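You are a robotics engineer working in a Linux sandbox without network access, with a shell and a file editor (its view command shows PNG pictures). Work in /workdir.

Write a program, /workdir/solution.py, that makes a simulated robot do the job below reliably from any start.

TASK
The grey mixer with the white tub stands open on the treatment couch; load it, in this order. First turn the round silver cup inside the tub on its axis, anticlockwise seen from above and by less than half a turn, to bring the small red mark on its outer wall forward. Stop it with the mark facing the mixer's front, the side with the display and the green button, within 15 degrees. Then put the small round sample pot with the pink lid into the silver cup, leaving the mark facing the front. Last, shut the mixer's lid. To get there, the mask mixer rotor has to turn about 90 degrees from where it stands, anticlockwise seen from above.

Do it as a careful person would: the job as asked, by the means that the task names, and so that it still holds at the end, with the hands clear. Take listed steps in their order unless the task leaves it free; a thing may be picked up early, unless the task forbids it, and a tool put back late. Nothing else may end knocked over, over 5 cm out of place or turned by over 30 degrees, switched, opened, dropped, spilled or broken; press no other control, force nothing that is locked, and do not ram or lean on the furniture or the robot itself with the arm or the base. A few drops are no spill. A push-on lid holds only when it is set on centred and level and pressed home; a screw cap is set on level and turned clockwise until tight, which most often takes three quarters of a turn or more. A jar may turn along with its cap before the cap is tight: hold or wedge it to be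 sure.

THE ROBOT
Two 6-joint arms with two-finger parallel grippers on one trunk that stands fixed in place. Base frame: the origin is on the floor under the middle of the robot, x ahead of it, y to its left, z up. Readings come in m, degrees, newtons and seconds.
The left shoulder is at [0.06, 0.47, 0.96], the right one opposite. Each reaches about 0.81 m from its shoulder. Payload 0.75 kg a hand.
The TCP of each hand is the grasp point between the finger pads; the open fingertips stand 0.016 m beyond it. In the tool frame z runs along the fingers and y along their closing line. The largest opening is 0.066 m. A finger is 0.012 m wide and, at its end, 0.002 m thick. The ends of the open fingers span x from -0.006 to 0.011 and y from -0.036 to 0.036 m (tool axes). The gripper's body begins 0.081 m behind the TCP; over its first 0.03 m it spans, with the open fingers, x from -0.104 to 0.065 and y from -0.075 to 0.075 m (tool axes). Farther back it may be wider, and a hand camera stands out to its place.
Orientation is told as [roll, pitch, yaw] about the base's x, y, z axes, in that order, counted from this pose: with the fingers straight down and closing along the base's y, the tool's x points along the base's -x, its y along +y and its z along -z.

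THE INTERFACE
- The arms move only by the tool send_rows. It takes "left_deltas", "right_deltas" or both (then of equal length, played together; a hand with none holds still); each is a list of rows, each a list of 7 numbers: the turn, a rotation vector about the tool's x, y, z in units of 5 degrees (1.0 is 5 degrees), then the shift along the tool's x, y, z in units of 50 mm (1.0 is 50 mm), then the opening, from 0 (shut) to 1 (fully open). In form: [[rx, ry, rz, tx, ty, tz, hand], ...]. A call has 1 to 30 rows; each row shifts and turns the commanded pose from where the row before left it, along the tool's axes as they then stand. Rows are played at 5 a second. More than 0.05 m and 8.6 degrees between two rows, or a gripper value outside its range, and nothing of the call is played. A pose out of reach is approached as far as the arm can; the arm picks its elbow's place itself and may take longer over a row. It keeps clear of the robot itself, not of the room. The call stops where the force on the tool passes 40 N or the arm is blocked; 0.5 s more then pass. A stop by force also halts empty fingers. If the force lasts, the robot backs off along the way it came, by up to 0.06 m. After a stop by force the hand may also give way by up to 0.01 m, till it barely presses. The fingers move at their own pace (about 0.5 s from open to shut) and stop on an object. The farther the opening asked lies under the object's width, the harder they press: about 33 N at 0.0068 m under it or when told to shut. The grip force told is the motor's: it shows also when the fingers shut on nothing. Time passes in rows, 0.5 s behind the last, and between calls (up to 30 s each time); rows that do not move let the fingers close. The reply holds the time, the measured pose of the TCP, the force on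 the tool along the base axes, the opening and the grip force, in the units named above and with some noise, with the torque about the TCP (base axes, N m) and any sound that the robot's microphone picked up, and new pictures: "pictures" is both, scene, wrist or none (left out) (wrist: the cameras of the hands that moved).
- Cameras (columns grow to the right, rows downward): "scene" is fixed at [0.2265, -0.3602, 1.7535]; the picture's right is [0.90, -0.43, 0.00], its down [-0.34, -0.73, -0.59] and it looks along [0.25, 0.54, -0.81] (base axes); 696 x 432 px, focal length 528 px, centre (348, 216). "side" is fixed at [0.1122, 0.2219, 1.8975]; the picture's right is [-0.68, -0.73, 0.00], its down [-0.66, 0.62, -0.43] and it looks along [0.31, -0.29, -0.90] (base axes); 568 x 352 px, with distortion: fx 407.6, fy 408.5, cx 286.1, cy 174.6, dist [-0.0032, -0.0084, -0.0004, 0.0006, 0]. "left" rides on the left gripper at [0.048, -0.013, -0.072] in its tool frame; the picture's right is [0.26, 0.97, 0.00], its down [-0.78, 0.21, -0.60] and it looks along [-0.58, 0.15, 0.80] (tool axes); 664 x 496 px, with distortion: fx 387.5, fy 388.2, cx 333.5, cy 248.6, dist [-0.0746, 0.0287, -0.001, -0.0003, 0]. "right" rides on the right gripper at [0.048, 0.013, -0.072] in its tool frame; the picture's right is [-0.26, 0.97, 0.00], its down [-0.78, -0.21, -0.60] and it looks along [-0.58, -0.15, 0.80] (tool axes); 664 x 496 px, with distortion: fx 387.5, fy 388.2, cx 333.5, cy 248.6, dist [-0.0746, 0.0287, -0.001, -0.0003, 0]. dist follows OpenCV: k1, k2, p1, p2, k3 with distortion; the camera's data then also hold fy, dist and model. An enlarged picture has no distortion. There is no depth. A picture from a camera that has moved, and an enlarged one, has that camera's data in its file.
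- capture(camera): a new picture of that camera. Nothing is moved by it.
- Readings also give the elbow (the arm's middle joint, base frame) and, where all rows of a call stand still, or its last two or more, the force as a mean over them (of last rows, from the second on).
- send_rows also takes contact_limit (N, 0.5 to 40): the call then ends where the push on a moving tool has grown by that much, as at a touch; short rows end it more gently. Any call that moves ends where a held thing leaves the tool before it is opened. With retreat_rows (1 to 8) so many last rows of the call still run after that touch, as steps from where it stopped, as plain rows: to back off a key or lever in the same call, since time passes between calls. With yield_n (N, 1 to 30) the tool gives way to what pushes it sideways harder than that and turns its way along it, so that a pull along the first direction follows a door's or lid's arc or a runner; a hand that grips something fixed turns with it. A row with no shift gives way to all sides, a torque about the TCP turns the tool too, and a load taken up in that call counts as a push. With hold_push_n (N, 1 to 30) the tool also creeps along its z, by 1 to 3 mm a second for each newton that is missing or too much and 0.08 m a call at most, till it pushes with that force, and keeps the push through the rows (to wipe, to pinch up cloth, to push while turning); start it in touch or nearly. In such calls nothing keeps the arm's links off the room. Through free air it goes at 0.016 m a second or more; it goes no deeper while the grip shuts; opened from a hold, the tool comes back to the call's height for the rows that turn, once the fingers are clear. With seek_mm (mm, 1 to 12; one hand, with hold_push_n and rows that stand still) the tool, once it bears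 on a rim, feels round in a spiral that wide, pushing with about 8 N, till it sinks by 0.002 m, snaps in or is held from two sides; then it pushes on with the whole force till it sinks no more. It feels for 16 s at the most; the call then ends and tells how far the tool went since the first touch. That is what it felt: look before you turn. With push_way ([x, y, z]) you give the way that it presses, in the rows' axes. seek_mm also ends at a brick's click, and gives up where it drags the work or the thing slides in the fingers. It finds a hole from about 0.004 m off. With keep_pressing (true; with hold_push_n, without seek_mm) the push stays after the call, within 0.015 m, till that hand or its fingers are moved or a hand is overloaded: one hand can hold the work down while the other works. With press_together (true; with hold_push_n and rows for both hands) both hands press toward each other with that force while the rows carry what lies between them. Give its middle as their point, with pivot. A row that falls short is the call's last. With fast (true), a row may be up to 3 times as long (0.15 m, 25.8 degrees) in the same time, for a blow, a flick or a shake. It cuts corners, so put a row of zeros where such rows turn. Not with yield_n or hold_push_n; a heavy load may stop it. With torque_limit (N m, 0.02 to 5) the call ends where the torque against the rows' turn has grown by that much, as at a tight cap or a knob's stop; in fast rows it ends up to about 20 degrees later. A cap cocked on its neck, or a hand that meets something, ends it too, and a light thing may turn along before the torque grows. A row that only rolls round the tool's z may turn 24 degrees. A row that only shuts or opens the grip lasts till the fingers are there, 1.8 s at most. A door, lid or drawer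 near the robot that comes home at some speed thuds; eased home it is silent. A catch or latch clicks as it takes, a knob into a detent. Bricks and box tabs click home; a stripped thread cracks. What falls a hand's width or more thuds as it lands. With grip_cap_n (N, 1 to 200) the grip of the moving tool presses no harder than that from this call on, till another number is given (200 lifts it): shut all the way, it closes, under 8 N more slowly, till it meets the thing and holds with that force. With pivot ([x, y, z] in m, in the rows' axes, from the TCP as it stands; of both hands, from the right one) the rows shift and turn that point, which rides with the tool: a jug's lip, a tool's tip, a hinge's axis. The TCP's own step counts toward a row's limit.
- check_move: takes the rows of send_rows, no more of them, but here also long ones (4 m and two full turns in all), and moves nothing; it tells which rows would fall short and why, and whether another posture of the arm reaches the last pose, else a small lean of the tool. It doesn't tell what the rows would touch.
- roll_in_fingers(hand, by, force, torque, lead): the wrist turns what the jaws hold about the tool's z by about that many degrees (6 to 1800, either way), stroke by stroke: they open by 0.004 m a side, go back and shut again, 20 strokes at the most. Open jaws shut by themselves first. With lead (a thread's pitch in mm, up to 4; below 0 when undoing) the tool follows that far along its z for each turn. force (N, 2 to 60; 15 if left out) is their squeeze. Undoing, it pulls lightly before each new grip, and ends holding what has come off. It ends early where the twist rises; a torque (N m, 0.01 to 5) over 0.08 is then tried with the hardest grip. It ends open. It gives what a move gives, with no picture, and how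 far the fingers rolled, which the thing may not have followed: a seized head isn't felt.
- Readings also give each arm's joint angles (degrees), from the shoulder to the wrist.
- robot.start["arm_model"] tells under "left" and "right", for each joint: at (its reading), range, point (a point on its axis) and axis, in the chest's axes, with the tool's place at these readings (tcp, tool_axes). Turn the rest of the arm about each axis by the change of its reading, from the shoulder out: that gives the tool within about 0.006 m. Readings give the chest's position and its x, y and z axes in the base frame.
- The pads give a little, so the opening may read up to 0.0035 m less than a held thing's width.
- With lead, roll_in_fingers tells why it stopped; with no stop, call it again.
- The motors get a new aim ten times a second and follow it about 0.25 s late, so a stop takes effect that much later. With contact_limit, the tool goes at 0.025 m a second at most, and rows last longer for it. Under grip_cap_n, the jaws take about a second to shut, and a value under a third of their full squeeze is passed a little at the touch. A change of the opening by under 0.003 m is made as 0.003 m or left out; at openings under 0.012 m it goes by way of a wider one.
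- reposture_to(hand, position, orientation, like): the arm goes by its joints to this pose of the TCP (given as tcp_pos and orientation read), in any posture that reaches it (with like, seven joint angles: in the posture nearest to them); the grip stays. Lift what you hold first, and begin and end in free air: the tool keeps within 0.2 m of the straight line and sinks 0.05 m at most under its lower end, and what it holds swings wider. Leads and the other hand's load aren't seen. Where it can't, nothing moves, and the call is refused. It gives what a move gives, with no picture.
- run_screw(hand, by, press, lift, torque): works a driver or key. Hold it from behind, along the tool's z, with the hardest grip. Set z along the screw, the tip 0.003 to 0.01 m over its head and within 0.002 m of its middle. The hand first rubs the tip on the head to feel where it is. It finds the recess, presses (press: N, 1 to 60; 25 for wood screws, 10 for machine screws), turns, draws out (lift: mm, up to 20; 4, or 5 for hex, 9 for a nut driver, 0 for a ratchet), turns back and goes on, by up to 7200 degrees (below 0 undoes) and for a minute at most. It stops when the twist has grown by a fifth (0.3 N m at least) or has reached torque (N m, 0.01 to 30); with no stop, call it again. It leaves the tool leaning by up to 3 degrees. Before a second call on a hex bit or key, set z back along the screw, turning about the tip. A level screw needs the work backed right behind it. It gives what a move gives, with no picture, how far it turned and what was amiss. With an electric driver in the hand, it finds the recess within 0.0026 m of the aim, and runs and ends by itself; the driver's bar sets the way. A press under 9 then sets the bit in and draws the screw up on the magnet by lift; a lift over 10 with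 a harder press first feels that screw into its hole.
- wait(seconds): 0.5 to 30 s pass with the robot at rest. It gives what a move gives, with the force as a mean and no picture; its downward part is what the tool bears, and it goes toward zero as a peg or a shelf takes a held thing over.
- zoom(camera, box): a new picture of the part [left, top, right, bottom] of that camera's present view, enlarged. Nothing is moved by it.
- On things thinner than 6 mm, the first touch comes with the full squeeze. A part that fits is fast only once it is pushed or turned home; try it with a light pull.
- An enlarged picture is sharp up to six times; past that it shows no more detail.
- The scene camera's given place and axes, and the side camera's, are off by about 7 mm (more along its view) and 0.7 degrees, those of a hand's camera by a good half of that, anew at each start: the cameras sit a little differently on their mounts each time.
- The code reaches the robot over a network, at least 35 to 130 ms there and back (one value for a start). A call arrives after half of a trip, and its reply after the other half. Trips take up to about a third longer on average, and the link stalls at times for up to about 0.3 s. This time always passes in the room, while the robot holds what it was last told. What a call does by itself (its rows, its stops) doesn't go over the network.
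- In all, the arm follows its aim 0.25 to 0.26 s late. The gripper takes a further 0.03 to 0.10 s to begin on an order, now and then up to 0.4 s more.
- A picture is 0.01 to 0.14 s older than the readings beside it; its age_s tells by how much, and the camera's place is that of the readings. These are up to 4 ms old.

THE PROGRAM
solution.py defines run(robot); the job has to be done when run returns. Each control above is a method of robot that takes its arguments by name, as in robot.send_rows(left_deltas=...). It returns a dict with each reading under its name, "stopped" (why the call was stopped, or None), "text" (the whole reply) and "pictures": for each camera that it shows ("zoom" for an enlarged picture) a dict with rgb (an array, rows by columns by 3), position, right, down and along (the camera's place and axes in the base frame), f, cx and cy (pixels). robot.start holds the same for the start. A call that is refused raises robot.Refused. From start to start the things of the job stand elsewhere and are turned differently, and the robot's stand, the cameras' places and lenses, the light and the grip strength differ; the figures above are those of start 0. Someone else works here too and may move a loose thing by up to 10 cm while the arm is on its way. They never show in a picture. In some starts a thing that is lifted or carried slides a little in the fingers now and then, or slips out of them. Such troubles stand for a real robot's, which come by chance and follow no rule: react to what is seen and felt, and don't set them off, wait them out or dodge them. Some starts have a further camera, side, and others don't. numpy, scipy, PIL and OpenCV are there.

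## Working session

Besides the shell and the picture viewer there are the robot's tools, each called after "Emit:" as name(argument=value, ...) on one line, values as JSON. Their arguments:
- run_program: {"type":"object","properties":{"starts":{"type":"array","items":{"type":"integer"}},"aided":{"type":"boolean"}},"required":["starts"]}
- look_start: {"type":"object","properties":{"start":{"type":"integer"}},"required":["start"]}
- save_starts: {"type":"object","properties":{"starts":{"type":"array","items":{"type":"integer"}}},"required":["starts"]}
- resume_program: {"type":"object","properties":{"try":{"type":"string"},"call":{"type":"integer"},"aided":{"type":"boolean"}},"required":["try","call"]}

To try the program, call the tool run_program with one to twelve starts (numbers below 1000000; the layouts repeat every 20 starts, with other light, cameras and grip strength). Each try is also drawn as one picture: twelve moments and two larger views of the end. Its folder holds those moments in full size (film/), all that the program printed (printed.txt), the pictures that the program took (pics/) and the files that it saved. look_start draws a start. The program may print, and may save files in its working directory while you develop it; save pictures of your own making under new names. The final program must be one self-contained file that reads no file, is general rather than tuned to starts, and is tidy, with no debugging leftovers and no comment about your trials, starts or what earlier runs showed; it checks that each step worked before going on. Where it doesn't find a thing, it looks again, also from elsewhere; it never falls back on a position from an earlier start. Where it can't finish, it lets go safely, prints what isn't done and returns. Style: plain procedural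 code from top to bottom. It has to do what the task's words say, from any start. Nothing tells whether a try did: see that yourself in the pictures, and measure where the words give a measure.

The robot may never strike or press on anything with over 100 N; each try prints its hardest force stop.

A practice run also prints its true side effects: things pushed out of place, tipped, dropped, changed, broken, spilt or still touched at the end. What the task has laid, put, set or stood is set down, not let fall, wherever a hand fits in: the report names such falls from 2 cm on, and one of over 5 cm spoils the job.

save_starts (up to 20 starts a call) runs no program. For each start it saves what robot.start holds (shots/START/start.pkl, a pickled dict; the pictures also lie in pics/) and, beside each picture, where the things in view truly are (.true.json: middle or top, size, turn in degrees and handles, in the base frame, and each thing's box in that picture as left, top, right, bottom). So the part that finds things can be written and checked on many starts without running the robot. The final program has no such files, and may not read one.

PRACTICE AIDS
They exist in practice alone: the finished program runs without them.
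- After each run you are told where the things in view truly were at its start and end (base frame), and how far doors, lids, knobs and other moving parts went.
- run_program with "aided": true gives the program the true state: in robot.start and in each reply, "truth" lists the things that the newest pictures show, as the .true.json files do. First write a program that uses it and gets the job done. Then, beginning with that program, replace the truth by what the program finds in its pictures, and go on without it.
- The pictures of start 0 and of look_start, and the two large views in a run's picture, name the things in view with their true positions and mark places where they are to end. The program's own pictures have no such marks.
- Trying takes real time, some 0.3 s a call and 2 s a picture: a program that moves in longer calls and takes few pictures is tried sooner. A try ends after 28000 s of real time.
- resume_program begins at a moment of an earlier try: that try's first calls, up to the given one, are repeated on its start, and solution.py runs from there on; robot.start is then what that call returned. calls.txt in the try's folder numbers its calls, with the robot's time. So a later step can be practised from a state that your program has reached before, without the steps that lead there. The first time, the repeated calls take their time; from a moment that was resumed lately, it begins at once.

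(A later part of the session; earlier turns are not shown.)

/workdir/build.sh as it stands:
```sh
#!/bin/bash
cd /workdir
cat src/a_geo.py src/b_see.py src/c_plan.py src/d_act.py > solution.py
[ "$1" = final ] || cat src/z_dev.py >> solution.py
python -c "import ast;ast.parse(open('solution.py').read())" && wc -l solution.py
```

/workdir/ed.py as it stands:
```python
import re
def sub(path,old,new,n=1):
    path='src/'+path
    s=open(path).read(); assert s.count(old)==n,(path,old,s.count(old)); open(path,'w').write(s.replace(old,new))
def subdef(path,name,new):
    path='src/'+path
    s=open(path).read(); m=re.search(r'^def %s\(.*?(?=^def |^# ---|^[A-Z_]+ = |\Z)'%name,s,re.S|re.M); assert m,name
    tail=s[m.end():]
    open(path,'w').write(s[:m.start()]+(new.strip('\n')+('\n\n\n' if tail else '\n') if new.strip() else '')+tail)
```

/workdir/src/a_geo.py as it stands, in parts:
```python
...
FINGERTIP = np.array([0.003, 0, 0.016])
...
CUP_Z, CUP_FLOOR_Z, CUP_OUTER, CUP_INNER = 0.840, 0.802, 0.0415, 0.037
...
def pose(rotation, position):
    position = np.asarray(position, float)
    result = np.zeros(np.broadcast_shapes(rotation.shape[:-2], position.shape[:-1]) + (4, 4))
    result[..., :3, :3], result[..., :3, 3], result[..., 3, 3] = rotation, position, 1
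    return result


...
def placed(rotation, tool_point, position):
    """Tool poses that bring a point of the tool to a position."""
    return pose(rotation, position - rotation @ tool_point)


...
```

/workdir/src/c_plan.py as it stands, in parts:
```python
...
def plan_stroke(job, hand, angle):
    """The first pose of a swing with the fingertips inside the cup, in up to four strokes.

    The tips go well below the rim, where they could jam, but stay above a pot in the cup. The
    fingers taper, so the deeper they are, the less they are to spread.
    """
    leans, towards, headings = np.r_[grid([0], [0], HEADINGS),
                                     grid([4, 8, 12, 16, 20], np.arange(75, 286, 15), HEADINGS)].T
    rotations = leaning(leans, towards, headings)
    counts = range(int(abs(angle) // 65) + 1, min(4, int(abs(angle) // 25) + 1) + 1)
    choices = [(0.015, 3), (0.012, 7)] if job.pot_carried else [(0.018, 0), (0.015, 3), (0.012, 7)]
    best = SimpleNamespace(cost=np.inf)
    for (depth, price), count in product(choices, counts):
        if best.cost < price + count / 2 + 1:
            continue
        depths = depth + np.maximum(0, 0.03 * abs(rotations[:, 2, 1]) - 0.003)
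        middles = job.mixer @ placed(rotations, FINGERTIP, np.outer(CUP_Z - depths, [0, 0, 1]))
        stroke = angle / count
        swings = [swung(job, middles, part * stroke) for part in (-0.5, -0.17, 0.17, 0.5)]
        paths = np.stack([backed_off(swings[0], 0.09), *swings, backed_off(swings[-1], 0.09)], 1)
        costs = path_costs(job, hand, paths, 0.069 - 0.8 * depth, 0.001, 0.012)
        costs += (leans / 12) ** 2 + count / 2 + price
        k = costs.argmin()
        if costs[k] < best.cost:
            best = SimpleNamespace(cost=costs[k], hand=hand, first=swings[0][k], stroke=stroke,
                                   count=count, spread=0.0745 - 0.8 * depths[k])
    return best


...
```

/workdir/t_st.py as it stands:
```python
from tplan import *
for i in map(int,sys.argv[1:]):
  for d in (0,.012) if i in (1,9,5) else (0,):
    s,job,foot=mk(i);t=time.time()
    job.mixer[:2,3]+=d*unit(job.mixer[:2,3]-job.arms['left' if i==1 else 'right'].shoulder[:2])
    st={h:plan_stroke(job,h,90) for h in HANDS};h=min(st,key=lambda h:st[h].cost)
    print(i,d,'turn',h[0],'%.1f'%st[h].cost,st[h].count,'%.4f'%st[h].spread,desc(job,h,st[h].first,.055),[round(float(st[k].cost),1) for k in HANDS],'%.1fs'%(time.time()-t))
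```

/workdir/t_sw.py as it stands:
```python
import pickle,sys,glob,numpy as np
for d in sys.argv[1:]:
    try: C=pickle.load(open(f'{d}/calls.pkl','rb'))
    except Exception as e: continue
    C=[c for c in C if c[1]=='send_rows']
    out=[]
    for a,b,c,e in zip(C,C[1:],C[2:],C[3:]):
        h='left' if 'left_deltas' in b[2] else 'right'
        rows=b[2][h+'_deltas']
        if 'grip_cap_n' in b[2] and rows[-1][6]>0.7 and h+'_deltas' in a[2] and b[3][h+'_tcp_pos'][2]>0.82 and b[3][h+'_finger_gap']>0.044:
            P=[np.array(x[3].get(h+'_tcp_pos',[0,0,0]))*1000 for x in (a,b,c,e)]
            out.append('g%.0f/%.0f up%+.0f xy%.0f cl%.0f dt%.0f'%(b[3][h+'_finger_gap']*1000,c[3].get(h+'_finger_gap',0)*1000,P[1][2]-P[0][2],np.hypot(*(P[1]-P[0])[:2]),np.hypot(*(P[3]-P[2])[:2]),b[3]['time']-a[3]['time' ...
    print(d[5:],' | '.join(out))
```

```bash
cd /workdir && python t_sw.py runs/020_*; for r in 020_start125 020_start112; do echo == $r; awk '/^POT/{exit} {print}' runs/$r/full.txt | grep -v '^Traceback\|^  File\|^    [a-z~^]\|^ *[~^]\|^<run_path\|align' | sed 's/ L 8[0-9.]* P \[[^]]*\]//; s/stops so far.*//' | cut -c1-150; done
```

```text
020_start101 g53/54 up+6 xy4 cl3 dt6 | g53/53 up+4 xy6 cl4 dt6 | g53/53 up+6 xy4 cl5 dt6 | g49/49 up+3 xy3 cl3 dt6
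020_start106 g52/53 up+2 xy1 cl2 dt6 | g54/55 up+2 xy1 cl0 dt6
020_start110 g52/53 up-0 xy1 cl1 dt6 | g52/53 up-0 xy1 cl0 dt6
020_start112 g50/51 up+4 xy5 cl0 dt6 | g52/41 up+2 xy2 cl3 dt1 | g53/53 up+6 xy3 cl1 dt6 | g56/56 up+6 xy5 cl3 dt2 | g56/56 up+5 xy5 cl3 dt2 | g50/51 up+4 xy5 cl2 dt6
020_start113 g52/52 up+0 xy3 cl2 dt6 | g52/52 up+1 xy3 cl2 dt6 | g55/55 up+3 xy4 cl2 dt6 | g50/51 up+2 xy1 cl1 dt6
020_start117 g49/50 up+0 xy2 cl1 dt6 | g52/52 up+0 xy3 cl0 dt6 | g51/51 up+1 xy3 cl3 dt6 | g49/49 up+0 xy1 cl2 dt7
020_start121 g53/54 up+5 xy5 cl6 dt6 | g53/53 up+3 xy5 cl2 dt6 | g53/53 up+3 xy6 cl4 dt6
020_start125 g53/53 up+5 xy5 cl0 dt7 | g52/54 up+5 xy5 cl0 dt7 | g55/55 up+6 xy6 cl3 dt6 | g53/55 up+4 xy6 cl5 dt6 | g52/52 up+4 xy6 cl2 dt6 | g53/53 up+4 xy5 cl3 dt6 | g50/50 up+4 xy5 cl1 dt7
020_start129 g53/54 up+0 xy1 cl0 dt6 | g52/52 up+0 xy1 cl0 dt6 | g51/53 up+1 xy1 cl2 dt6 | g53/56 up+0 xy1 cl0 dt6
020_start141 g53/53 up+5 xy4 cl6 dt6 | g53/53 up+5 xy4 cl2 dt6 | g50/50 up+2 xy4 cl4 dt6
== 020_start125
MIXER [ 0.486 -0.064] yaw -0.3 [0.49, -0.05, 0.8] ['0.99', '0.99']
      #3 t8.8 l n2 [0.3043, 0.4706, 1.1893] F [-9.7, 0.9, -14.0] g 0.066 0.0 q [0, -16, 0, 81, 0, 115, 0] R 180.0  
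      #4 t13.0 r n18 [0.4423, -0.009, 1.0393] F [-15.7, -22.2, -7.3] g 0.066 0.1 q [55, 37, 0, 41, -16, 79, 157] R 180.0  
MARK #6 92.5 true 90.0
SWING right 5.1 4 21.9 lean 12@ 199 hd 158 cl  4 b 42 r-108 z0.836
      #7 t24.1 r n30 [0.4676, -0.0439, 0.944] F [-1.5, -1.6, 4.0] g 0.035 0.1 q [48, 42, 0, 48, -7, 76, -58] R 180.0  
      #8 t26.2 r n7 [0.4709, -0.0541, 0.9235] F [0.0, 2.2, 6.0] g 0.035 0.0 q [47, 43, 0, 50, -5, 76, -108] R 180.0  
      #9 t27.1 r n1 [0.4733, -0.0572, 0.9203] F [-7.7, -7.9, 1.0] g 0.035 0.0 q [46, 43, 0, 50, -5, 76, -108] R 180.0  
      #11 t29.2 r n5 [0.4865, -0.0544, 0.8613] F [-10.9, -10.0, 2.5] g 0.035 0.1 q [46, 49, 0, 49, -7, 71, -107] R 180.0  
      #13 t31.0 r n4 [0.4881, -0.0525, 0.8318] F [4.3, 4.1, 6.1] g 0.035 0.0 q [46, 51, 0, 52, -7, 66, -105] R 180.0  
      #14 t31.9 r n2 [0.4874, -0.0529, 0.8316] F [8.0, 6.9, -6.5] g 0.0343 0.0 q [46, 51, 0, 52, -8, 66, -106] R 180.0  
      #15 t32.8 r n1 [0.4855, -0.0529, 0.8334] F [21.6, 22.7, -3.2] g 0.0347 0.2 q [46, 51, 0, 52, -8, 66, -106] R 178.4  
      #16 t39.8 r n4 [0.4895, -0.0497, 0.8386] F [7.8, 7.5, -2.1] g 0.053 0.2 q [46, 51, 0, 52, -8, 65, -106] R 184.2  
      #17 t40.8 r n6 [0.4893, -0.0495, 0.8386] F [-17.2, -19.5, -6.2] g 0.0534 0.1 q [46, 50, 0, 53, -7, 64, -110] R 187.8 stopped in row 3 (right han
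Setback (turn the cup's mark to the front): the right hand was stopped: stopped in row 3 (right hand): the force on the tool passed its limit at 40 N 
      #18 t42.3 r n4 [0.4891, -0.0498, 0.8386] F [-0.1, -1.6, -0.6] g 0.0399 0.0 q [46, 50, 0, 53, -7, 64, -109] R 187.7  
      #19 t43.9 r n5 [0.4884, -0.0505, 0.8631] F [-0.2, 0.0, -8.8] g 0.0399 0.1 q [46, 49, 0, 50, -7, 69, -110] R 187.7  
      #20 t45.2 r n4 [0.4769, -0.0504, 0.9132] F [2.0, 0.1, -7.9] g 0.0399 0.0 q [47, 45, 0, 48, -7, 75, -110] R 187.7  
      #21 t51.9 r n30 [0.3159, -0.4304, 1.1908] F [11.2, 3.2, 9.5] g 0.0399 0.0 q [9, -14, 0, 80, -1, 113, -6] R 187.7  
      #22 t53.1 r n3 [0.2755, -0.45, 1.2024] F [9.5, 1.9, 7.8] g 0.0399 0.0 q [5, -20, 0, 82, 0, 117, 5] R 187.7  
      #23 t54.1 r n2 [0.294, -0.472, 1.1943] F [-9.3, 2.6, -10.7] g 0.0399 0.0 q [0, -18, 0, 82, 0, 115, 0] R 187.7  
      #24 t58.2 r n18 [0.4588, -0.0314, 1.0248] F [-8.9, -11.8, -1.4] g 0.066 0.0 q [53, 30, 0, 58, -18, 65, 161] R 187.7  
      #25 t59.2 r n2 [0.4315, -0.0106, 1.0244] F [13.1, 18.7, 2.8] g 0.066 0.0 q [57, 30, 0, 59, -20, 65, 165] R 187.7  
MARK #27 100.0 true 97.69999999999999
SWING right 5.3 4 20.0 lean 12@ 200 hd 159 cl  4 b 43 r-109 z0.836
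      #28 t69.8 r n30 [0.4642, -0.0467, 0.9435] F [-16.2, -17.8, -3.7] g 0.035 0.1 q [49, 39, 0, 53, -9, 73, -45] R 187.7  
      #29 t72.2 r n9 [0.4708, -0.0581, 0.9208] F [-18.8, -18.9, -2.8] g 0.035 0.0 q [47, 42, 0, 51, -6, 75, -108] R 187.7  
      #31 t74.2 r n5 [0.4867, -0.0553, 0.8644] F [-10.9, -10.5, 1.4] g 0.035 0.0 q [46, 48, 0, 51, -7, 69, -108] R 187.7  
      #33 t76.3 r n5 [0.4899, -0.0551, 0.833] F [4.0, 3.1, 6.7] g 0.035 0.1 q [46, 51, 0, 52, -8, 66, -107] R 187.7  
      #34 t77.2 r n2 [0.4881, -0.0544, 0.8319] F [21.8, 22.7, -2.5] g 0.0347 0.0 q [46, 51, 0, 52, -7, 66, -107] R 185.5  
      #35 t78.0 r n1 [0.486, -0.0533, 0.8326] F [15.7, 14.5, -5.1] g 0.0343 0.0 q [46, 51, 0, 53, -7, 66, -107] R 182.5  
      #36 t85.0 r n4 [0.4899, -0.0498, 0.8378] F [4.9, 3.6, -1.0] g 0.0522 0.0 q [46, 51, 0, 52, -7, 65, -107] R 188.4  
      #37 t86.0 r n6 [0.4894, -0.0496, 0.8388] F [-15.3, -16.7, -0.5] g 0.0537 0.1 q [46, 50, 0, 53, -7, 64, -110] R 191.9 stopped in row 3 (right han
Setback (turn the cup's mark to the front): the right hand was stopped: stopped in row 3 (right hand): the force on the tool passed its limit at 40 N 
      #38 t87.5 r n4 [0.4895, -0.0497, 0.8387] F [1.3, 1.2, 0.4] g 0.0398 0.0 q [46, 50, 0, 53, -7, 64, -110] R 191.8  
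      #39 t89.1 r n5 [0.4888, -0.05, 0.8617] F [1.2, 0.7, -9.0] g 0.0398 0.0 q [46, 49, 0, 50, -6, 68, -111] R 191.8  
     reach miss [-0.7, -0.3, -7.0] 7.0
      #40 t90.4 r n4 [0.4795, -0.0514, 0.9151] F [5.8, 5.6, -6.5] g 0.0398 0.1 q [47, 45, 0, 48, -7, 75, -111] R 191.8  
      #41 t97.1 r n30 [0.278, -0.4507, 1.2023] F [11.2, 2.5, 10.5] g 0.0398 0.0 q [5, -20, 0, 82, 0, 117, 4] R 191.8  
      #42 t97.8 r n1 [0.2944, -0.4713, 1.196] F [-0.2, 1.0, 6.5] g 0.0398 0.0 q [0, -18, 0, 82, 0, 115, 0] R 191.8  
      #43 t101.6 r n16 [0.4502, -0.0393, 1.0252] F [-13.5, -17.0, -5.9] g 0.0656 0.0 q [49, 29, 0, 57, -3, 68, 125] R 191.8  
      #44 t102.6 r n2 [0.427, -0.0175, 1.0292] F [-5.7, -7.8, -9.1] g 0.0656 0.1 q [52, 29, 0, 56, -5, 69, 129] R 191.8  
MARK #46 104.5 true 101.80000000000001
SWING right 6.7 4 18.9 lean 16@ 186 hd 160 cl  5 b 44 r-105 z0.836
      #47 t116.4 r n30 [0.4619, -0.0472, 0.9336] F [-5.0, -3.5, 2.9] g 0.0347 0.0 q [50, 40, 0, 53, -11, 73, -71] R 191.8  
      #48 t118.0 r n5 [0.4659, -0.054, 0.9166] F [-7.8, -8.6, 1.0] g 0.0347 0.1 q [49, 42, 0, 53, -11, 74, -105] R 191.8  
      #50 t120.0 r n5 [0.4845, -0.0553, 0.8627] F [-16.4, -17.4, 1.0] g 0.0347 0.1 q [48, 48, 0, 53, -13, 68, -104] R 191.8  
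      #52 t121.9 r n4 [0.4863, -0.0548, 0.8344] F [3.1, 3.0, 6.3] g 0.0347 0.1 q [48, 50, 0, 55, -13, 64, -102] R 191.8  
      #53 t122.7 r n1 [0.4858, -0.0539, 0.8341] F [-5.3, -8.4, 5.5] g 0.0345 0.1 q [48, 50, 0, 55, -14, 63, -102] R 190.5  
      #54 t129.2 r n4 [0.4897, -0.0495, 0.8396] F [12.1, 11.4, -0.9] g 0.0554 0.0 q [48, 49, 0, 55, -14, 63, -103] R 199.1  
      #55 t131.0 r n6 [0.4881, -0.0502, 0.8388] F [21.9, 24.6, -2.6] g 0.0554 0.0 q [46, 47, 0, 60, -8, 57, -124] R 217.7  
      #56 t132.8 r n4 [0.4858, -0.0523, 0.836] F [15.8, 17.9, -3.1] g 0.0348 0.1 q [46, 47, 0, 61, -8, 57, -125] R 218.0  
      #57 t133.9 r n3 [0.4815, -0.0568, 0.8569] F [-0.1, -1.0, -7.7] g 0.0348 0.1 q [47, 45, 0, 59, -8, 61, -125] R 218.0  
      #58 t134.7 r n1 [0.4848, -0.0554, 0.8648] F [-0.8, -0.8, -8.6] g 0.0348 0.1 q [46, 45, 0, 58, -8, 62, -125] R 218.0  
      #59 t136.0 r n4 [0.4861, -0.0519, 0.8672] F [-15.4, -19.9, -0.4] g 0.0348 0.2 q [48, 48, 0, 52, -13, 68, -104] R 218.0  
      #60 t136.9 r n2 [0.4857, -0.0519, 0.8669] F [8.4, 10.7, 3.7] g 0.0348 0.0 q [48, 48, 0, 52, -13, 68, -103] R 218.0  
      #61 t137.7 r n1 [0.4853, -0.0524, 0.866] F [3.9, 5.4, 3.7] g 0.0348 0.0 q [48, 48, 0, 52, -13, 68, -104] R 218.0  
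      #63 t139.6 r n4 [0.4846, -0.0536, 0.8348] F [3.6, 3.9, 6.3] g 0.0347 0.1 q [48, 49, 0, 55, -13, 64, -103] R 218.3  
      #64 t145.8 r n4 [0.4895, -0.0496, 0.8384] F [11.2, 12.3, 5.0] g 0.0527 0.0 q [48, 49, 0, 55, -14, 62, -103] R 225.9  
      #65 t147.5 r n6 [0.488, -0.0503, 0.8391] F [26.1, 27.4, -5.6] g 0.0547 0.1 q [47, 47, 0, 60, -9, 57, -123] R 244.5  
      #66 t149.2 r n4 [0.4847, -0.0543, 0.8343] F [13.2, 15.0, -4.3] g 0.0354 0.1 q [46, 46, 0, 61, -8, 57, -124] R 244.5  
      #67 t150.4 r n3 [0.4826, -0.058, 0.8596] F [2.5, 2.0, -8.3] g 0.0354 0.1 q [46, 45, 0, 59, -8, 62, -125] R 243.7  
      #68 t151.8 r n4 [0.484, -0.0537, 0.8646] F [-16.7, -21.0, -0.5] g 0.0354 0.0 q [48, 48, 0, 53, -13, 68, -104] R 243.7  
      #70 t153.8 r n5 [0.485, -0.0548, 0.8364] F [2.8, 3.9, 6.0] g 0.0354 0.0 q [48, 50, 0, 55, -14, 64, -102] R 243.9  
      #71 t154.9 r n2 [0.4869, -0.0531, 0.8337] F [-16.2, -17.0, 2.6] g 0.0354 0.1 q [48, 50, 0, 55, -13, 64, -102] R 244.6  
      #72 t161.0 r n4 [0.4914, -0.0499, 0.8376] F [-0.7, -0.7, 3.6] g 0.0517 0.0 q [48, 50, 0, 54, -14, 63, -102] R 250.5  
      #73 t162.8 r n6 [0.4897, -0.0499, 0.8371] F [19.0, 22.4, -1.5] g 0.052 0.0 q [46, 47, 0, 59, -8, 57, -124] R 269.5  
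      #74 t164.5 r n4 [0.4903, -0.0523, 0.8362] F [12.0, 11.0, -3.8] g 0.0354 0.1 q [46, 47, 0, 60, -8, 57, -124] R 269.6  
      #75 t165.7 r n3 [0.4848, -0.0568, 0.8572] F [-0.7, -0.8, -9.3] g 0.0354 0.1 q [46, 45, 0, 59, -9, 61, -124] R 269.6  
      #76 t167.0 r n4 [0.4854, -0.0536, 0.8655] F [-16.8, -21.0, -1.0] g 0.0354 0.0 q [48, 48, 0, 53, -13, 68, -104] R 269.6  
      #78 t169.1 r n5 [0.4851, -0.0542, 0.8363] F [1.9, 2.3, 6.2] g 0.0354 0.0 q [48, 50, 0, 55, -14, 65, -102] R 269.6  
      #79 t169.9 r n1 [0.4856, -0.0529, 0.8351] F [-0.7, 2.5, 6.9] g 0.0354 0.1 q [48, 50, 0, 55, -13, 64, -102] R 269.1  
      #80 t176.4 r n4 [0.4894, -0.0498, 0.8395] F [4.7, 3.8, -2.5] g 0.0529 0.1 q [48, 50, 0, 54, -14, 64, -102] R 275.8  
      #81 t178.2 r n6 [0.4878, -0.0503, 0.839] F [24.7, 26.3, -3.2] g 0.0534 0.1 q [46, 46, 0, 61, -9, 56, -124] R 295.2  
      #82 t180.3 r n4 [0.4862, -0.0528, 0.8386] F [8.3, 9.8, -5.2] g 0.0354 0.0 q [46, 46, 0, 61, -8, 57, -124] R 295.3  
      #83 t181.5 r n3 [0.4804, -0.0576, 0.8573] F [-0.1, -0.3, -8.6] g 0.0354 0.1 q [47, 45, 0, 60, -8, 62, -124] R 295.3  
      #84 t182.2 r n1 [0.484, -0.0547, 0.8651] F [-1.4, -1.6, -8.7] g 0.0354 0.1 q [47, 45, 0, 58, -8, 62, -125] R 295.3  
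      #85 t183.6 r n4 [0.47, -0.0594, 0.923] F [0.5, -1.4, -8.5] g 0.0354 0.0 q [47, 39, 0, 58, -8, 69, -126] R 295.3  
      #86 t185.6 r n7 [0.4065, -0.0167, 1.0311] F [1.6, -0.3, -8.0] g 0.066 0.1 q [68, 35, 0, 56, -50, 80, -121] R 295.3  
MARK #88 202.5 true 205.3
SWING right 3.9 1 -22.5 lean 12@ 221 hd 181 cl  3 b 49 r-133 z0.836
      #89 t190.5 r n8 [0.4792, -0.0645, 0.933] F [2.6, 3.5, 6.3] g 0.035 0.1 q [45, 38, 0, 56, -3, 69, -132] R 295.3  
      #90 t191.3 r n1 [0.4762, -0.062, 0.9243] F [4.1, 2.0, 6.2] g 0.035 0.0 q [45, 39, 0, 57, -1, 69, -133] R 295.3  
      #92 t193.3 r n5 [0.4856, -0.0582, 0.8607] F [-18.1, -15.7, 0.7] g 0.035 0.1 q [44, 46, 0, 55, -1, 65, -132] R 295.3  
      #94 t194.9 r n3 [0.4874, -0.0558, 0.8325] F [-10.0, -10.2, 5.2] g 0.0348 0.0 q [44, 49, 0, 55, -2, 63, -131] R 294.9  
      #95 t201.5 r n4 [0.4869, -0.0505, 0.8361] F [6.0, 6.7, -0.3] g 0.05 0.0 q [45, 49, 0, 55, -2, 63, -131] R 295.8  
      #96 t203.5 r n7 [0.4889, -0.0497, 0.8368] F [-14.2, -17.3, 4.3] g 0.0503 0.0 q [46, 51, 0, 51, -8, 66, -106] R 273.8  
      #97 t205.0 r n4 [0.488, -0.0498, 0.8315] F [-0.2, -0.8, 5.1] g 0.0348 0.0 q [46, 52, 0, 51, -8, 66, -105] R 273.6  
      #98 t206.6 r n5 [0.4853, -0.0536, 0.8543] F [-0.8, 0.7, -9.6] g 0.0348 0.1 q [46, 50, 0, 49, -7, 71, -105] R 273.6  
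      #99 t207.3 r n1 [0.486, -0.0531, 0.8638] F [2.7, 2.6, -7.7] g 0.0348 0.1 q [46, 49, 0, 49, -7, 71, -106] R 273.6  
      #100 t208.6 r n4 [0.4738, -0.0546, 0.9256] F [1.2, 0.2, -8.0] g 0.0348 0.0 q [47, 44, 0, 47, -7, 78, -106] R 273.6  
      #101 t211.0 r n9 [0.4064, -0.0169, 1.0321] F [10.1, 25.4, 2.6] g 0.0658 0.0 q [68, 35, 0, 56, -50, 80, -121] R 273.6  
MARK #103 179.0 true 183.60000000000002
      #104 t219.1 r n30 [0.3151, -0.4493, 1.1767] F [11.1, 1.7, 8.5] g 0.0658 0.1 q [8, -16, 0, 84, -5, 110, -9] R 273.6  
      #105 t220.3 r n3 [0.2819, -0.4635, 1.1845] F [10.8, 1.1, 8.7] g 0.0658 0.1 q [2, -21, 0, 87, -1, 113, 1] R 273.6  
      #106 t221.0 r n1 [0.2973, -0.4714, 1.1927] F [-9.1, 1.1, -12.8] g 0.0658 0.1 q [0, -17, 0, 82, 0, 114, 0] R 273.6  
      #107 t224.8 l n16 [0.4314, 0.02, 1.0432] F [-15.6, 15.2, -5.2] g 0.066 0.1 q [40, 27, 0, 62, 32, 65, 71] R 273.6  
      #109 t227.9 l n7 [0.4541, 0.1882, 0.9708] F [17.3, -8.9, -1.0] g 0.066 0.1 q [23, 20, 0, 84, 31, 70, 55] R 273.6  
== 020_start112
MIXER [ 0.492 -0.054] yaw -0.3 [0.49, -0.05, 0.8] ['0.99', '0.98']
      #3 t7.8 l n2 [0.3053, 0.4702, 1.1887] F [-8.4, -1.0, -11.5] g 0.066 0.0 q [0, -16, 0, 81, 0, 114, 0] R 180.0  
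      #4 t12.1 r n18 [0.4366, -0.0195, 1.0394] F [-8.9, -13.4, -2.7] g 0.066 0.0 q [55, 28, 0, 58, -16, 66, 158] R 180.0  
MARK #6 94.5 true 90.0
SWING right 4.5 4 21.4 lean 12@ 184 hd 159 cl  8 b 41 r-110 z0.837
      #7 t23.0 r n30 [0.4666, -0.038, 0.9515] F [-14.4, -16.1, -2.1] g 0.035 0.1 q [49, 42, 0, 47, -9, 76, -55] R 180.0  
      #8 t25.1 r n8 [0.4722, -0.0447, 0.927] F [-20.1, -23.7, -6.0] g 0.035 0.1 q [48, 46, 0, 44, -7, 79, -110] R 180.0  
      #9 t26.1 r n2 [0.4694, -0.0479, 0.9166] F [22.9, 26.5, 2.4] g 0.035 0.0 q [48, 46, 0, 46, -7, 78, -111] R 180.0  
      #10 t27.0 r n1 [0.4685, -0.0485, 0.9267] F [21.6, 24.8, 2.4] g 0.035 0.1 q [48, 44, 0, 47, -7, 77, -111] R 180.0  
      #12 t29.0 r n6 [0.4824, -0.0456, 0.8664] F [-19.5, -20.7, -0.8] g 0.035 0.1 q [47, 50, 0, 47, -8, 72, -109] R 180.0  
      #14 t30.8 r n3 [0.4842, -0.0446, 0.8374] F [2.0, 3.2, 5.2] g 0.035 0.1 q [47, 51, 0, 51, -8, 67, -109] R 180.0  
      #15 t31.8 r n2 [0.4819, -0.0481, 0.8352] F [21.9, 25.8, -3.0] g 0.0348 0.0 q [47, 51, 0, 52, -8, 66, -108] R 180.0  
      #16 t32.7 r n2 [0.4814, -0.0476, 0.8351] F [-17.6, -20.5, 0.3] g 0.0348 0.0 q [47, 51, 0, 52, -8, 67, -108] R 179.2  
      #17 t33.7 r n1 [0.4812, -0.047, 0.8347] F [-19.2, -21.4, 0.3] g 0.0348 0.0 q [47, 51, 0, 51, -8, 67, -109] R 178.7  
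      #18 t40.2 r n4 [0.4847, -0.044, 0.8385] F [0.7, -0.7, -3.4] g 0.0504 0.1 q [47, 51, 0, 50, -8, 67, -109] R 184.3  
      #19 t42.2 r n7 [0.4841, -0.0454, 0.8391] F [23.5, 26.4, -3.5] g 0.0506 0.0 q [46, 49, 0, 56, -4, 62, -133] R 205.7  
      #20 t43.9 r n4 [0.4837, -0.0457, 0.839] F [14.7, 17.5, -3.6] g 0.0346 0.1 q [46, 49, 0, 56, -4, 62, -133] R 205.8  
      #21 t45.1 r n3 [0.4806, -0.05, 0.863] F [-2.0, -3.5, -8.4] g 0.0346 0.1 q [46, 46, 0, 55, -4, 66, -133] R 205.8  
      #22 t46.6 r n5 [0.4821, -0.0463, 0.8676] F [-19.4, -23.2, -3.0] g 0.0346 0.1 q [47, 50, 0, 48, -8, 72, -109] R 205.8  
      #24 t48.4 r n4 [0.4833, -0.0454, 0.8381] F [5.5, 5.2, 5.4] g 0.0346 0.0 q [47, 51, 0, 50, -8, 67, -108] R 205.8  
      #25 t49.4 r n2 [0.4831, -0.0454, 0.8371] F [14.0, 14.0, -3.3] g 0.0346 0.1 q [47, 51, 0, 51, -9, 67, -108] R 205.8  
      #26 t50.4 r n4 [0.4849, -0.0437, 0.8392] F [-14.7, -16.3, 1.3] g 0.0516 0.1 q [47, 51, 0, 51, -9, 66, -108] R 208.6 stopped in row 1 (right hand
Setback (turn the cup's mark to the front): the right hand was stopped: stopped in row 1 (right hand): the force on the tool passed its limit at 40 N 
      #27 t52.0 r n4 [0.4834, -0.0454, 0.836] F [14.8, 16.7, 2.0] g 0.0412 0.1 q [47, 51, 0, 52, -9, 66, -108] R 208.8  
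      #28 t53.5 r n5 [0.4811, -0.048, 0.8618] F [-2.1, -3.4, -9.0] g 0.0416 0.0 q [47, 49, 0, 51, -9, 69, -109] R 208.7  
      #29 t54.7 r n3 [0.4698, -0.0497, 0.9161] F [-1.7, -3.8, -9.0] g 0.0416 0.0 q [48, 43, 0, 50, -9, 74, -109] R 208.7  
      #30 t61.3 r n30 [0.3479, -0.4461, 1.1721] F [13.4, 2.2, 10.8] g 0.0416 0.0 q [5, -11, 0, 80, 0, 108, -15] R 208.7  
      #31 t62.5 r n3 [0.2992, -0.4752, 1.1857] F [11.6, 0.4, 9.5] g 0.0416 0.1 q [-2, -18, 0, 84, 1, 113, -1] R 208.7  
      #32 t66.7 r n18 [0.4223, -0.0003, 1.0534] F [-12.9, -21.1, -7.7] g 0.066 0.1 q [59, 31, 0, 51, -21, 72, 161] R 208.7  
MARK #34 120.0 true 118.69999999999999
SWING right 4.3 3 20.0 lean 12@ 200 hd 159 cl  4 b 46 r-112 z0.836
      #35 t76.9 r n30 [0.4631, -0.0327, 0.9524] F [-14.4, -17.4, -4.0] g 0.035 0.1 q [50, 41, 0, 49, -9, 74, -54] R 208.7  
      #36 t79.2 r n8 [0.4718, -0.0432, 0.9296] F [-3.3, -2.0, 3.3] g 0.035 0.1 q [47, 43, 0, 49, -5, 75, -112] R 208.7  
      #37 t80.0 r n1 [0.4668, -0.053, 0.9062] F [20.9, 23.6, 1.4] g 0.035 0.1 q [47, 43, 0, 52, -5, 73, -112] R 208.7  
      #38 t80.9 r n1 [0.4669, -0.0525, 0.9252] F [21.6, 22.9, 3.0] g 0.035 0.1 q [47, 41, 0, 53, -5, 73, -112] R 208.7  
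      #40 t83.1 r n6 [0.4821, -0.0479, 0.8655] F [-17.5, -18.3, 0.5] g 0.035 0.1 q [46, 48, 0, 52, -5, 68, -111] R 208.7  
      #42 t84.7 r n3 [0.4845, -0.0461, 0.8369] F [4.5, 5.2, 6.2] g 0.035 0.1 q [46, 50, 0, 54, -6, 64, -110] R 208.7  
      #43 t85.6 r n2 [0.4842, -0.0472, 0.8342] F [22.6, 25.0, -1.7] g 0.0342 0.1 q [46, 49, 0, 55, -6, 62, -110] R 209.5  
      #44 t86.4 r n1 [0.483, -0.0479, 0.8351] F [8.1, 6.1, -6.1] g 0.0342 0.1 q [46, 49, 0, 56, -6, 62, -110] R 208.7  
      #45 t92.5 r n4 [0.4852, -0.0452, 0.8412] F [11.5, 10.1, -8.0] g 0.0528 0.0 q [46, 49, 0, 55, -6, 62, -110] R 213.7  
      #46 t94.0 r n7 [0.485, -0.0455, 0.8414] F [-16.0, -17.8, -5.5] g 0.0532 0.0 q [46, 48, 0, 57, -4, 60, -118] R 220.9 stopped in row 5 (right hand
Setback (turn the cup's mark to the front): the right hand was stopped: stopped in row 5 (right hand): the force on the tool passed its limit at 40 N 
      #47 t95.5 r n4 [0.4847, -0.046, 0.8415] F [-14.1, -13.1, -2.1] g 0.0402 0.1 q [46, 48, 0, 57, -4, 61, -118] R 220.8  
      #48 t97.1 r n5 [0.4829, -0.0476, 0.8666] F [-1.7, -2.4, -8.6] g 0.0402 0.2 q [46, 46, 0, 55, -4, 64, -118] R 220.8  
      #49 t98.6 r n5 [0.4726, -0.0522, 0.9148] F [-2.0, -3.3, -8.5] g 0.0402 0.0 q [46, 41, 0, 54, -4, 70, -119] R 220.8  
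      #50 t105.3 r n30 [0.3003, -0.4711, 1.1852] F [11.0, 0.9, 10.0] g 0.0402 0.1 q [0, -17, 0, 84, 0, 113, 0] R 220.8  
      #51 t109.5 r n18 [0.4215, -0.0061, 1.0532] F [-12.5, -20.1, -7.0] g 0.066 0.0 q [59, 29, 0, 56, -22, 68, 162] R 220.8  
MARK #53 132.5 true 130.8
SWING right 5.2 2 23.8 lean 12@ 198 hd 158 cl  5 b 45 r-109 z0.836
      #54 t121.1 r n30 [0.4636, -0.0331, 0.9591] F [-17.1, -20.4, -6.2] g 0.035 0.1 q [50, 40, 0, 50, -10, 74, -45] R 220.8  
      #55 t123.5 r n9 [0.4738, -0.0444, 0.9327] F [-7.2, -8.3, 1.2] g 0.035 0.1 q [47, 43, 0, 48, -6, 75, -109] R 220.8  
      #56 t124.4 r n2 [0.4677, -0.0509, 0.915] F [20.8, 23.9, 1.8] g 0.035 0.1 q [47, 43, 0, 51, -6, 74, -109] R 220.8  
      #57 t125.2 r n1 [0.4665, -0.0522, 0.925] F [20.4, 24.7, 2.1] g 0.035 0.1 q [47, 42, 0, 51, -6, 75, -109] R 220.8  
      #59 t127.3 r n6 [0.4811, -0.0483, 0.8664] F [-17.6, -19.0, 0.4] g 0.035 0.0 q [47, 48, 0, 52, -6, 69, -108] R 220.8  
      #61 t129.4 r n4 [0.4852, -0.0472, 0.8376] F [5.2, 5.6, 5.8] g 0.035 0.1 q [47, 49, 0, 54, -7, 63, -107] R 220.8  
      #62 t130.3 r n2 [0.4828, -0.0503, 0.8347] F [21.0, 22.3, -3.8] g 0.0348 0.0 q [46, 49, 0, 55, -6, 63, -107] R 221.2  
      #63 t131.3 r n2 [0.4822, -0.0497, 0.835] F [9.5, 8.6, -5.5] g 0.035 0.1 q [46, 49, 0, 55, -6, 63, -107] R 221.3  
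      #64 t132.8 r n4 [0.4857, -0.0461, 0.8414] F [10.8, 10.6, -9.5] g 0.0556 0.0 q [46, 49, 0, 55, -6, 62, -107] R 228.7  
      #65 t134.8 r n7 [0.4848, -0.0468, 0.8422] F [26.7, 27.9, -4.1] g 0.056 0.0 q [45, 47, 0, 58, 0, 59, -135] R 252.6  
      #66 t136.3 r n4 [0.4837, -0.0493, 0.842] F [9.6, 10.5, -6.3] g 0.0348 0.0 q [44, 47, 0, 58, 0, 60, -135] R 252.8  
      #67 t137.7 r n4 [0.4811, -0.0533, 0.8626] F [-2.9, -3.0, -8.5] g 0.0348 0.0 q [45, 45, 0, 57, 0, 64, -135] R 252.8  
      #68 t139.2 r n5 [0.4817, -0.0482, 0.8675] F [-18.3, -20.6, -0.7] g 0.0348 0.2 q [47, 47, 0, 52, -6, 68, -108] R 252.8  
      #70 t141.3 r n4 [0.4827, -0.0492, 0.8378] F [-4.4, -4.4, 4.1] g 0.0348 0.1 q [46, 49, 0, 55, -6, 63, -107] R 252.8  
      #71 t142.2 r n2 [0.4825, -0.0501, 0.8359] F [14.8, 15.3, -0.1] g 0.0348 0.0 q [46, 49, 0, 55, -6, 63, -107] R 252.8  
      #72 t143.8 r n4 [0.4861, -0.0461, 0.8411] F [10.0, 10.5, -4.3] g 0.0556 0.1 q [46, 49, 0, 55, -6, 62, -107] R 259.0  
      #73 t145.8 r n7 [0.4852, -0.0471, 0.842] F [24.2, 27.1, -3.9] g 0.0558 0.1 q [45, 47, 0, 58, 0, 59, -136] R 283.3  
      #74 t147.5 r n4 [0.4828, -0.0494, 0.8397] F [19.4, 19.5, -2.5] g 0.0348 0.2 q [45, 47, 0, 58, 0, 59, -136] R 283.4  
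      #75 t148.7 r n3 [0.4804, -0.0537, 0.8627] F [-2.8, -2.2, -9.2] g 0.0348 0.0 q [45, 45, 0, 57, 0, 63, -135] R 283.4  
      #76 t150.2 r n5 [0.4698, -0.0613, 0.9226] F [-2.1, -3.0, -8.8] g 0.0348 0.0 q [45, 39, 0, 56, 0, 70, -135] R 283.4  
      #77 t152.8 r n10 [0.3977, -0.0272, 1.0392] F [9.0, 21.0, 3.8] g 0.0658 0.0 q [66, 23, 0, 73, -48, 65, -133] R 283.4  
MARK #79 193.5 true 193.39999999999998
SWING right 3.5 1 -13.5 lean 16@ 202 hd 176 cl  6 b 51 r-125 z0.836
      #80 t158.1 r n9 [0.4626, -0.0534, 0.9261] F [-17.1, -18.9, -4.3] g 0.0348 0.0 q [48, 37, 0, 60, -8, 67, -126] R 283.4  
      #82 t160.1 r n5 [0.4815, -0.0492, 0.8698] F [-17.3, -18.6, 0.3] g 0.0348 0.1 q [47, 44, 0, 58, -8, 62, -125] R 283.4  
      #83 t160.8 r n1 [0.4834, -0.046, 0.8695] F [3.8, 4.4, 5.7] g 0.0348 0.0 q [47, 44, 0, 58, -8, 61, -124] R 283.4  
      #84 t161.8 r n2 [0.4804, -0.0468, 0.8659] F [15.5, 16.7, -1.1] g 0.0348 0.1 q [47, 44, 0, 59, -8, 61, -125] R 283.4  
      #86 t163.9 r n5 [0.4827, -0.0509, 0.8356] F [4.3, 4.9, 5.9] g 0.0348 0.2 q [47, 46, 0, 62, -8, 56, -124] R 283.5  
      #87 t170.4 r n4 [0.4835, -0.0463, 0.8395] F [1.6, 4.1, -0.5] g 0.0504 0.0 q [47, 46, 0, 61, -8, 56, -125] R 285.6  
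      #88 t172.0 r n5 [0.4843, -0.0452, 0.8395] F [-12.7, -14.3, 4.0] g 0.0508 0.1 q [48, 48, 0, 58, -12, 59, -109] R 272.4  
      #89 t173.7 r n4 [0.4828, -0.047, 0.8334] F [-5.4, -7.2, 1.0] g 0.0348 0.0 q [48, 49, 0, 57, -12, 60, -109] R 272.0  
      #90 t175.3 r n5 [0.4811, -0.0537, 0.8583] F [-0.7, 0.9, -8.1] g 0.0348 0.0 q [48, 46, 0, 57, -11, 64, -109] R 274.8  
      #91 t176.0 r n1 [0.4825, -0.0509, 0.8669] F [-2.2, -2.4, -8.4] g 0.0348 0.0 q [48, 46, 0, 56, -11, 64, -110] R 274.8  
      #92 t177.6 r n5 [0.4652, -0.0528, 0.924] F [1.0, 1.5, -8.1] g 0.0348 0.1 q [49, 40, 0, 56, -11, 70, -110] R 274.8  
      #93 t179.9 r n9 [0.3977, -0.0247, 1.0366] F [9.7, 21.9, 1.9] g 0.0656 0.1 q [68, 29, 0, 66, -51, 74, -119] R 274.8  
MARK #95 183.5 true 184.8
      #96 t187.9 r n30 [0.3244, -0.46, 1.1878] F [12.7, 2.5, 9.9] g 0.0656 0.0 q [5, -13, 0, 79, -4, 113, -7] R 274.8  
      #97 t188.8 r n2 [0.3016, -0.4704, 1.1959] F [12.8, 0.0, 11.0] g 0.0656 0.1 q [0, -17, 0, 81, 0, 115, 0] R 274.8  
      #98 t192.9 l n17 [0.4334, 0.0171, 1.0353] F [-9.3, 9.2, -1.5] g 0.066 0.0 q [40, 28, 0, 62, 33, 64, 70] R 274.8  
      #100 t196.0 l n7 [0.4483, 0.1773, 0.9656] F [16.3, -7.3, -1.6] g 0.066 0.0 q [24, 19, 0, 88, 36, 66, 53] R 274.8  
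```

```bash
cd /workdir && grep align runs/020_start101/full.txt | sed 's/off.*lid/lid/' | head -12; cat > e9.py <<'EOF'
from ed import *
sub('c_plan.py', '''        middles = job.mixer @ placed(rotations, FINGERTIP, np.outer(CUP_Z - depths, [0, 0, 1]))
''', '''        at_rim = FINGERTIP - np.c_[0 * depths, 0.015 * rotations[:, 2, 1], depths]
        middles = job.mixer @ pose(rotations, [0, 0, CUP_Z]) @ pose(np.eye(3), -at_rim)
''')
sub('c_plan.py', '''    The tips go well below the rim, where they could jam, but stay above a pot in the cup. The
    fingers taper, so the deeper they are, the less they are to spread.
''', '''    The tips go well below the rim, where they could jam, but stay above a pot in the cup. The
    fingers are centred where they pass the rim; they taper, so the deeper, the less they spread.
''')
EOF
python e9.py && ./build.sh && OMP_NUM_THREADS=1 python t_st.py 0 1 2 5 9 10 13
```

```text
   align #5 left far n124 s0.71 lid 85 M [0.4496, 0.0233] [0.453, 0.028, 0.8] 85.0
   align #10 left near n64 s0.73 lid 85 M [0.4496, 0.0233] [0.453, 0.028, 0.8] 85.0
   align #13 left near n47 s0.75 lid 85 M [0.4496, 0.0233] [0.453, 0.028, 0.8] 85.0
   align #23 left near n48 s0.81 lid 85 M [0.4496, 0.0233] [0.452, 0.03, 0.8] 85.0
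   align #35 left near n50 s0.78 lid 85 M [0.4496, 0.0233] [0.452, 0.032, 0.8] 85.0
   align #48 left far n128 s0.72 lid 85 M [0.4496, 0.0233] [0.451, 0.035, 0.8] 85.0
   align #53 right far n165 s0.83 lid 85 M [0.4496, 0.0233] [0.451, 0.035, 0.8] 85.0
   align #58 right near n70 s0.89 lid 85 M [0.4496, 0.0233] [0.451, 0.035, 0.8] 85.0
   align #60 right near n47 s0.94 lid 85 M [0.4496, 0.0233] [0.451, 0.035, 0.8] 85.0
   align #72 left far n133 s0.70 lid 85 M [0.4496, 0.0233] [0.451, 0.035, 0.8] 85.0
   align #92 left near n62 s0.82 lid 85 M [0.4496, 0.0233] [0.451, 0.035, 0.8] 85.0
   align #94 left near n47 s0.88 lid 85 M [0.4496, 0.0233] [0.451, 0.035, 0.8] 85.0
1307 solution.py
0 0 turn r 1.4 2 0.0601 lean  4@ 188 hd 137 cl  9 b 60 r -91 z0.838 [inf, 1.4] 2.4s
1 0 turn l 5.2 3 0.0575 lean 12@  90 hd 175 cl  6 b 45 r  91 z0.835 [5.2, 8.8] 3.4s
1 0.012 turn l 6.9 4 0.0575 lean 12@  94 hd 179 cl  8 b 39 r  87 z0.835 [6.9, 8.4] 4.0s
2 0 turn r 1.4 2 0.0601 lean  4@ 188 hd 137 cl  9 b 82 r -90 z0.838 [inf, 1.4] 2.8s
5 0 turn r 4.3 3 0.0584 lean 12@ 210 hd 154 cl  7 b 41 r-108 z0.836 [inf, 4.3] 2.5s
5 0.012 turn r 6.1 3 0.0584 lean 12@ 210 hd 154 cl  7 b 34 r-108 z0.836 [inf, 6.1] 3.2s
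9 0 turn r 10.3 4 0.0578 lean 16@ 154 hd 200 cl  2 b 31 r 163 z0.835 [inf, 10.3] 2.2s
9 0.012 turn r 14.5 4 0.0578 lean 16@ 154 hd 200 cl  2 b 21 r 162 z0.835 [inf, 14.5] 1.1s
10 0 turn l 1.4 2 0.0601 lean  4@ 128 hd 178 cl 13 b111 r 100 z0.838 [1.4, inf] 3.1s
13 0 turn r 2.1 2 0.0592 lean  8@ 217 hd 137 cl  8 b 51 r -88 z0.837 [13.8, 2.1] 2.3s
```

```bash
cd /workdir && ls && wc -l src/*.py solution.py && cat build.sh
```

```text
ba.py
base.py
build.sh
crop.py
dev.py
e1.py
e2.py
e3.py
e4.py
e5.py
e6.py
e7.py
e8.py
e9.py
ed.py
fing.py
fit0.py
mont.py
pics
rl.py
runs
shots
show.py
show.sh
solution.py
src
src_v007
src_v014
stand.py
start0
summ.py
t2.py
t3.py
t4.py
t5.py
t6.py
t_5.py
t_5b.py
t_5c.py
t_5d.py
t_al.py
t_crops.py
t_fm.py
t_fm2.py
t_fr.py
t_lag.py
t_lag2.py
t_lag3.py
t_lid.py
t_lid2.py
t_near.py
t_pot.py
t_pot2.py
t_pot3.py
t_pot4.py
t_pot5.py
t_pot6.py
t_pot7.py
t_st.py
t_sw.py
t_tw.py
t_uv.py
tplan.py
tsee.py
v
   274 src/a_geo.py
   276 src/b_see.py
   199 src/c_plan.py
   460 src/d_act.py
    98 src/z_dev.py
  1307 solution.py
  2614 total
#!/bin/bash
cd /workdir
cat src/a_geo.py src/b_see.py src/c_plan.py src/d_act.py > solution.py
[ "$1" = final ] || cat src/z_dev.py >> solution.py
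python -c "import ast;ast.parse(open('solution.py').read())" && wc -l solution.py
```

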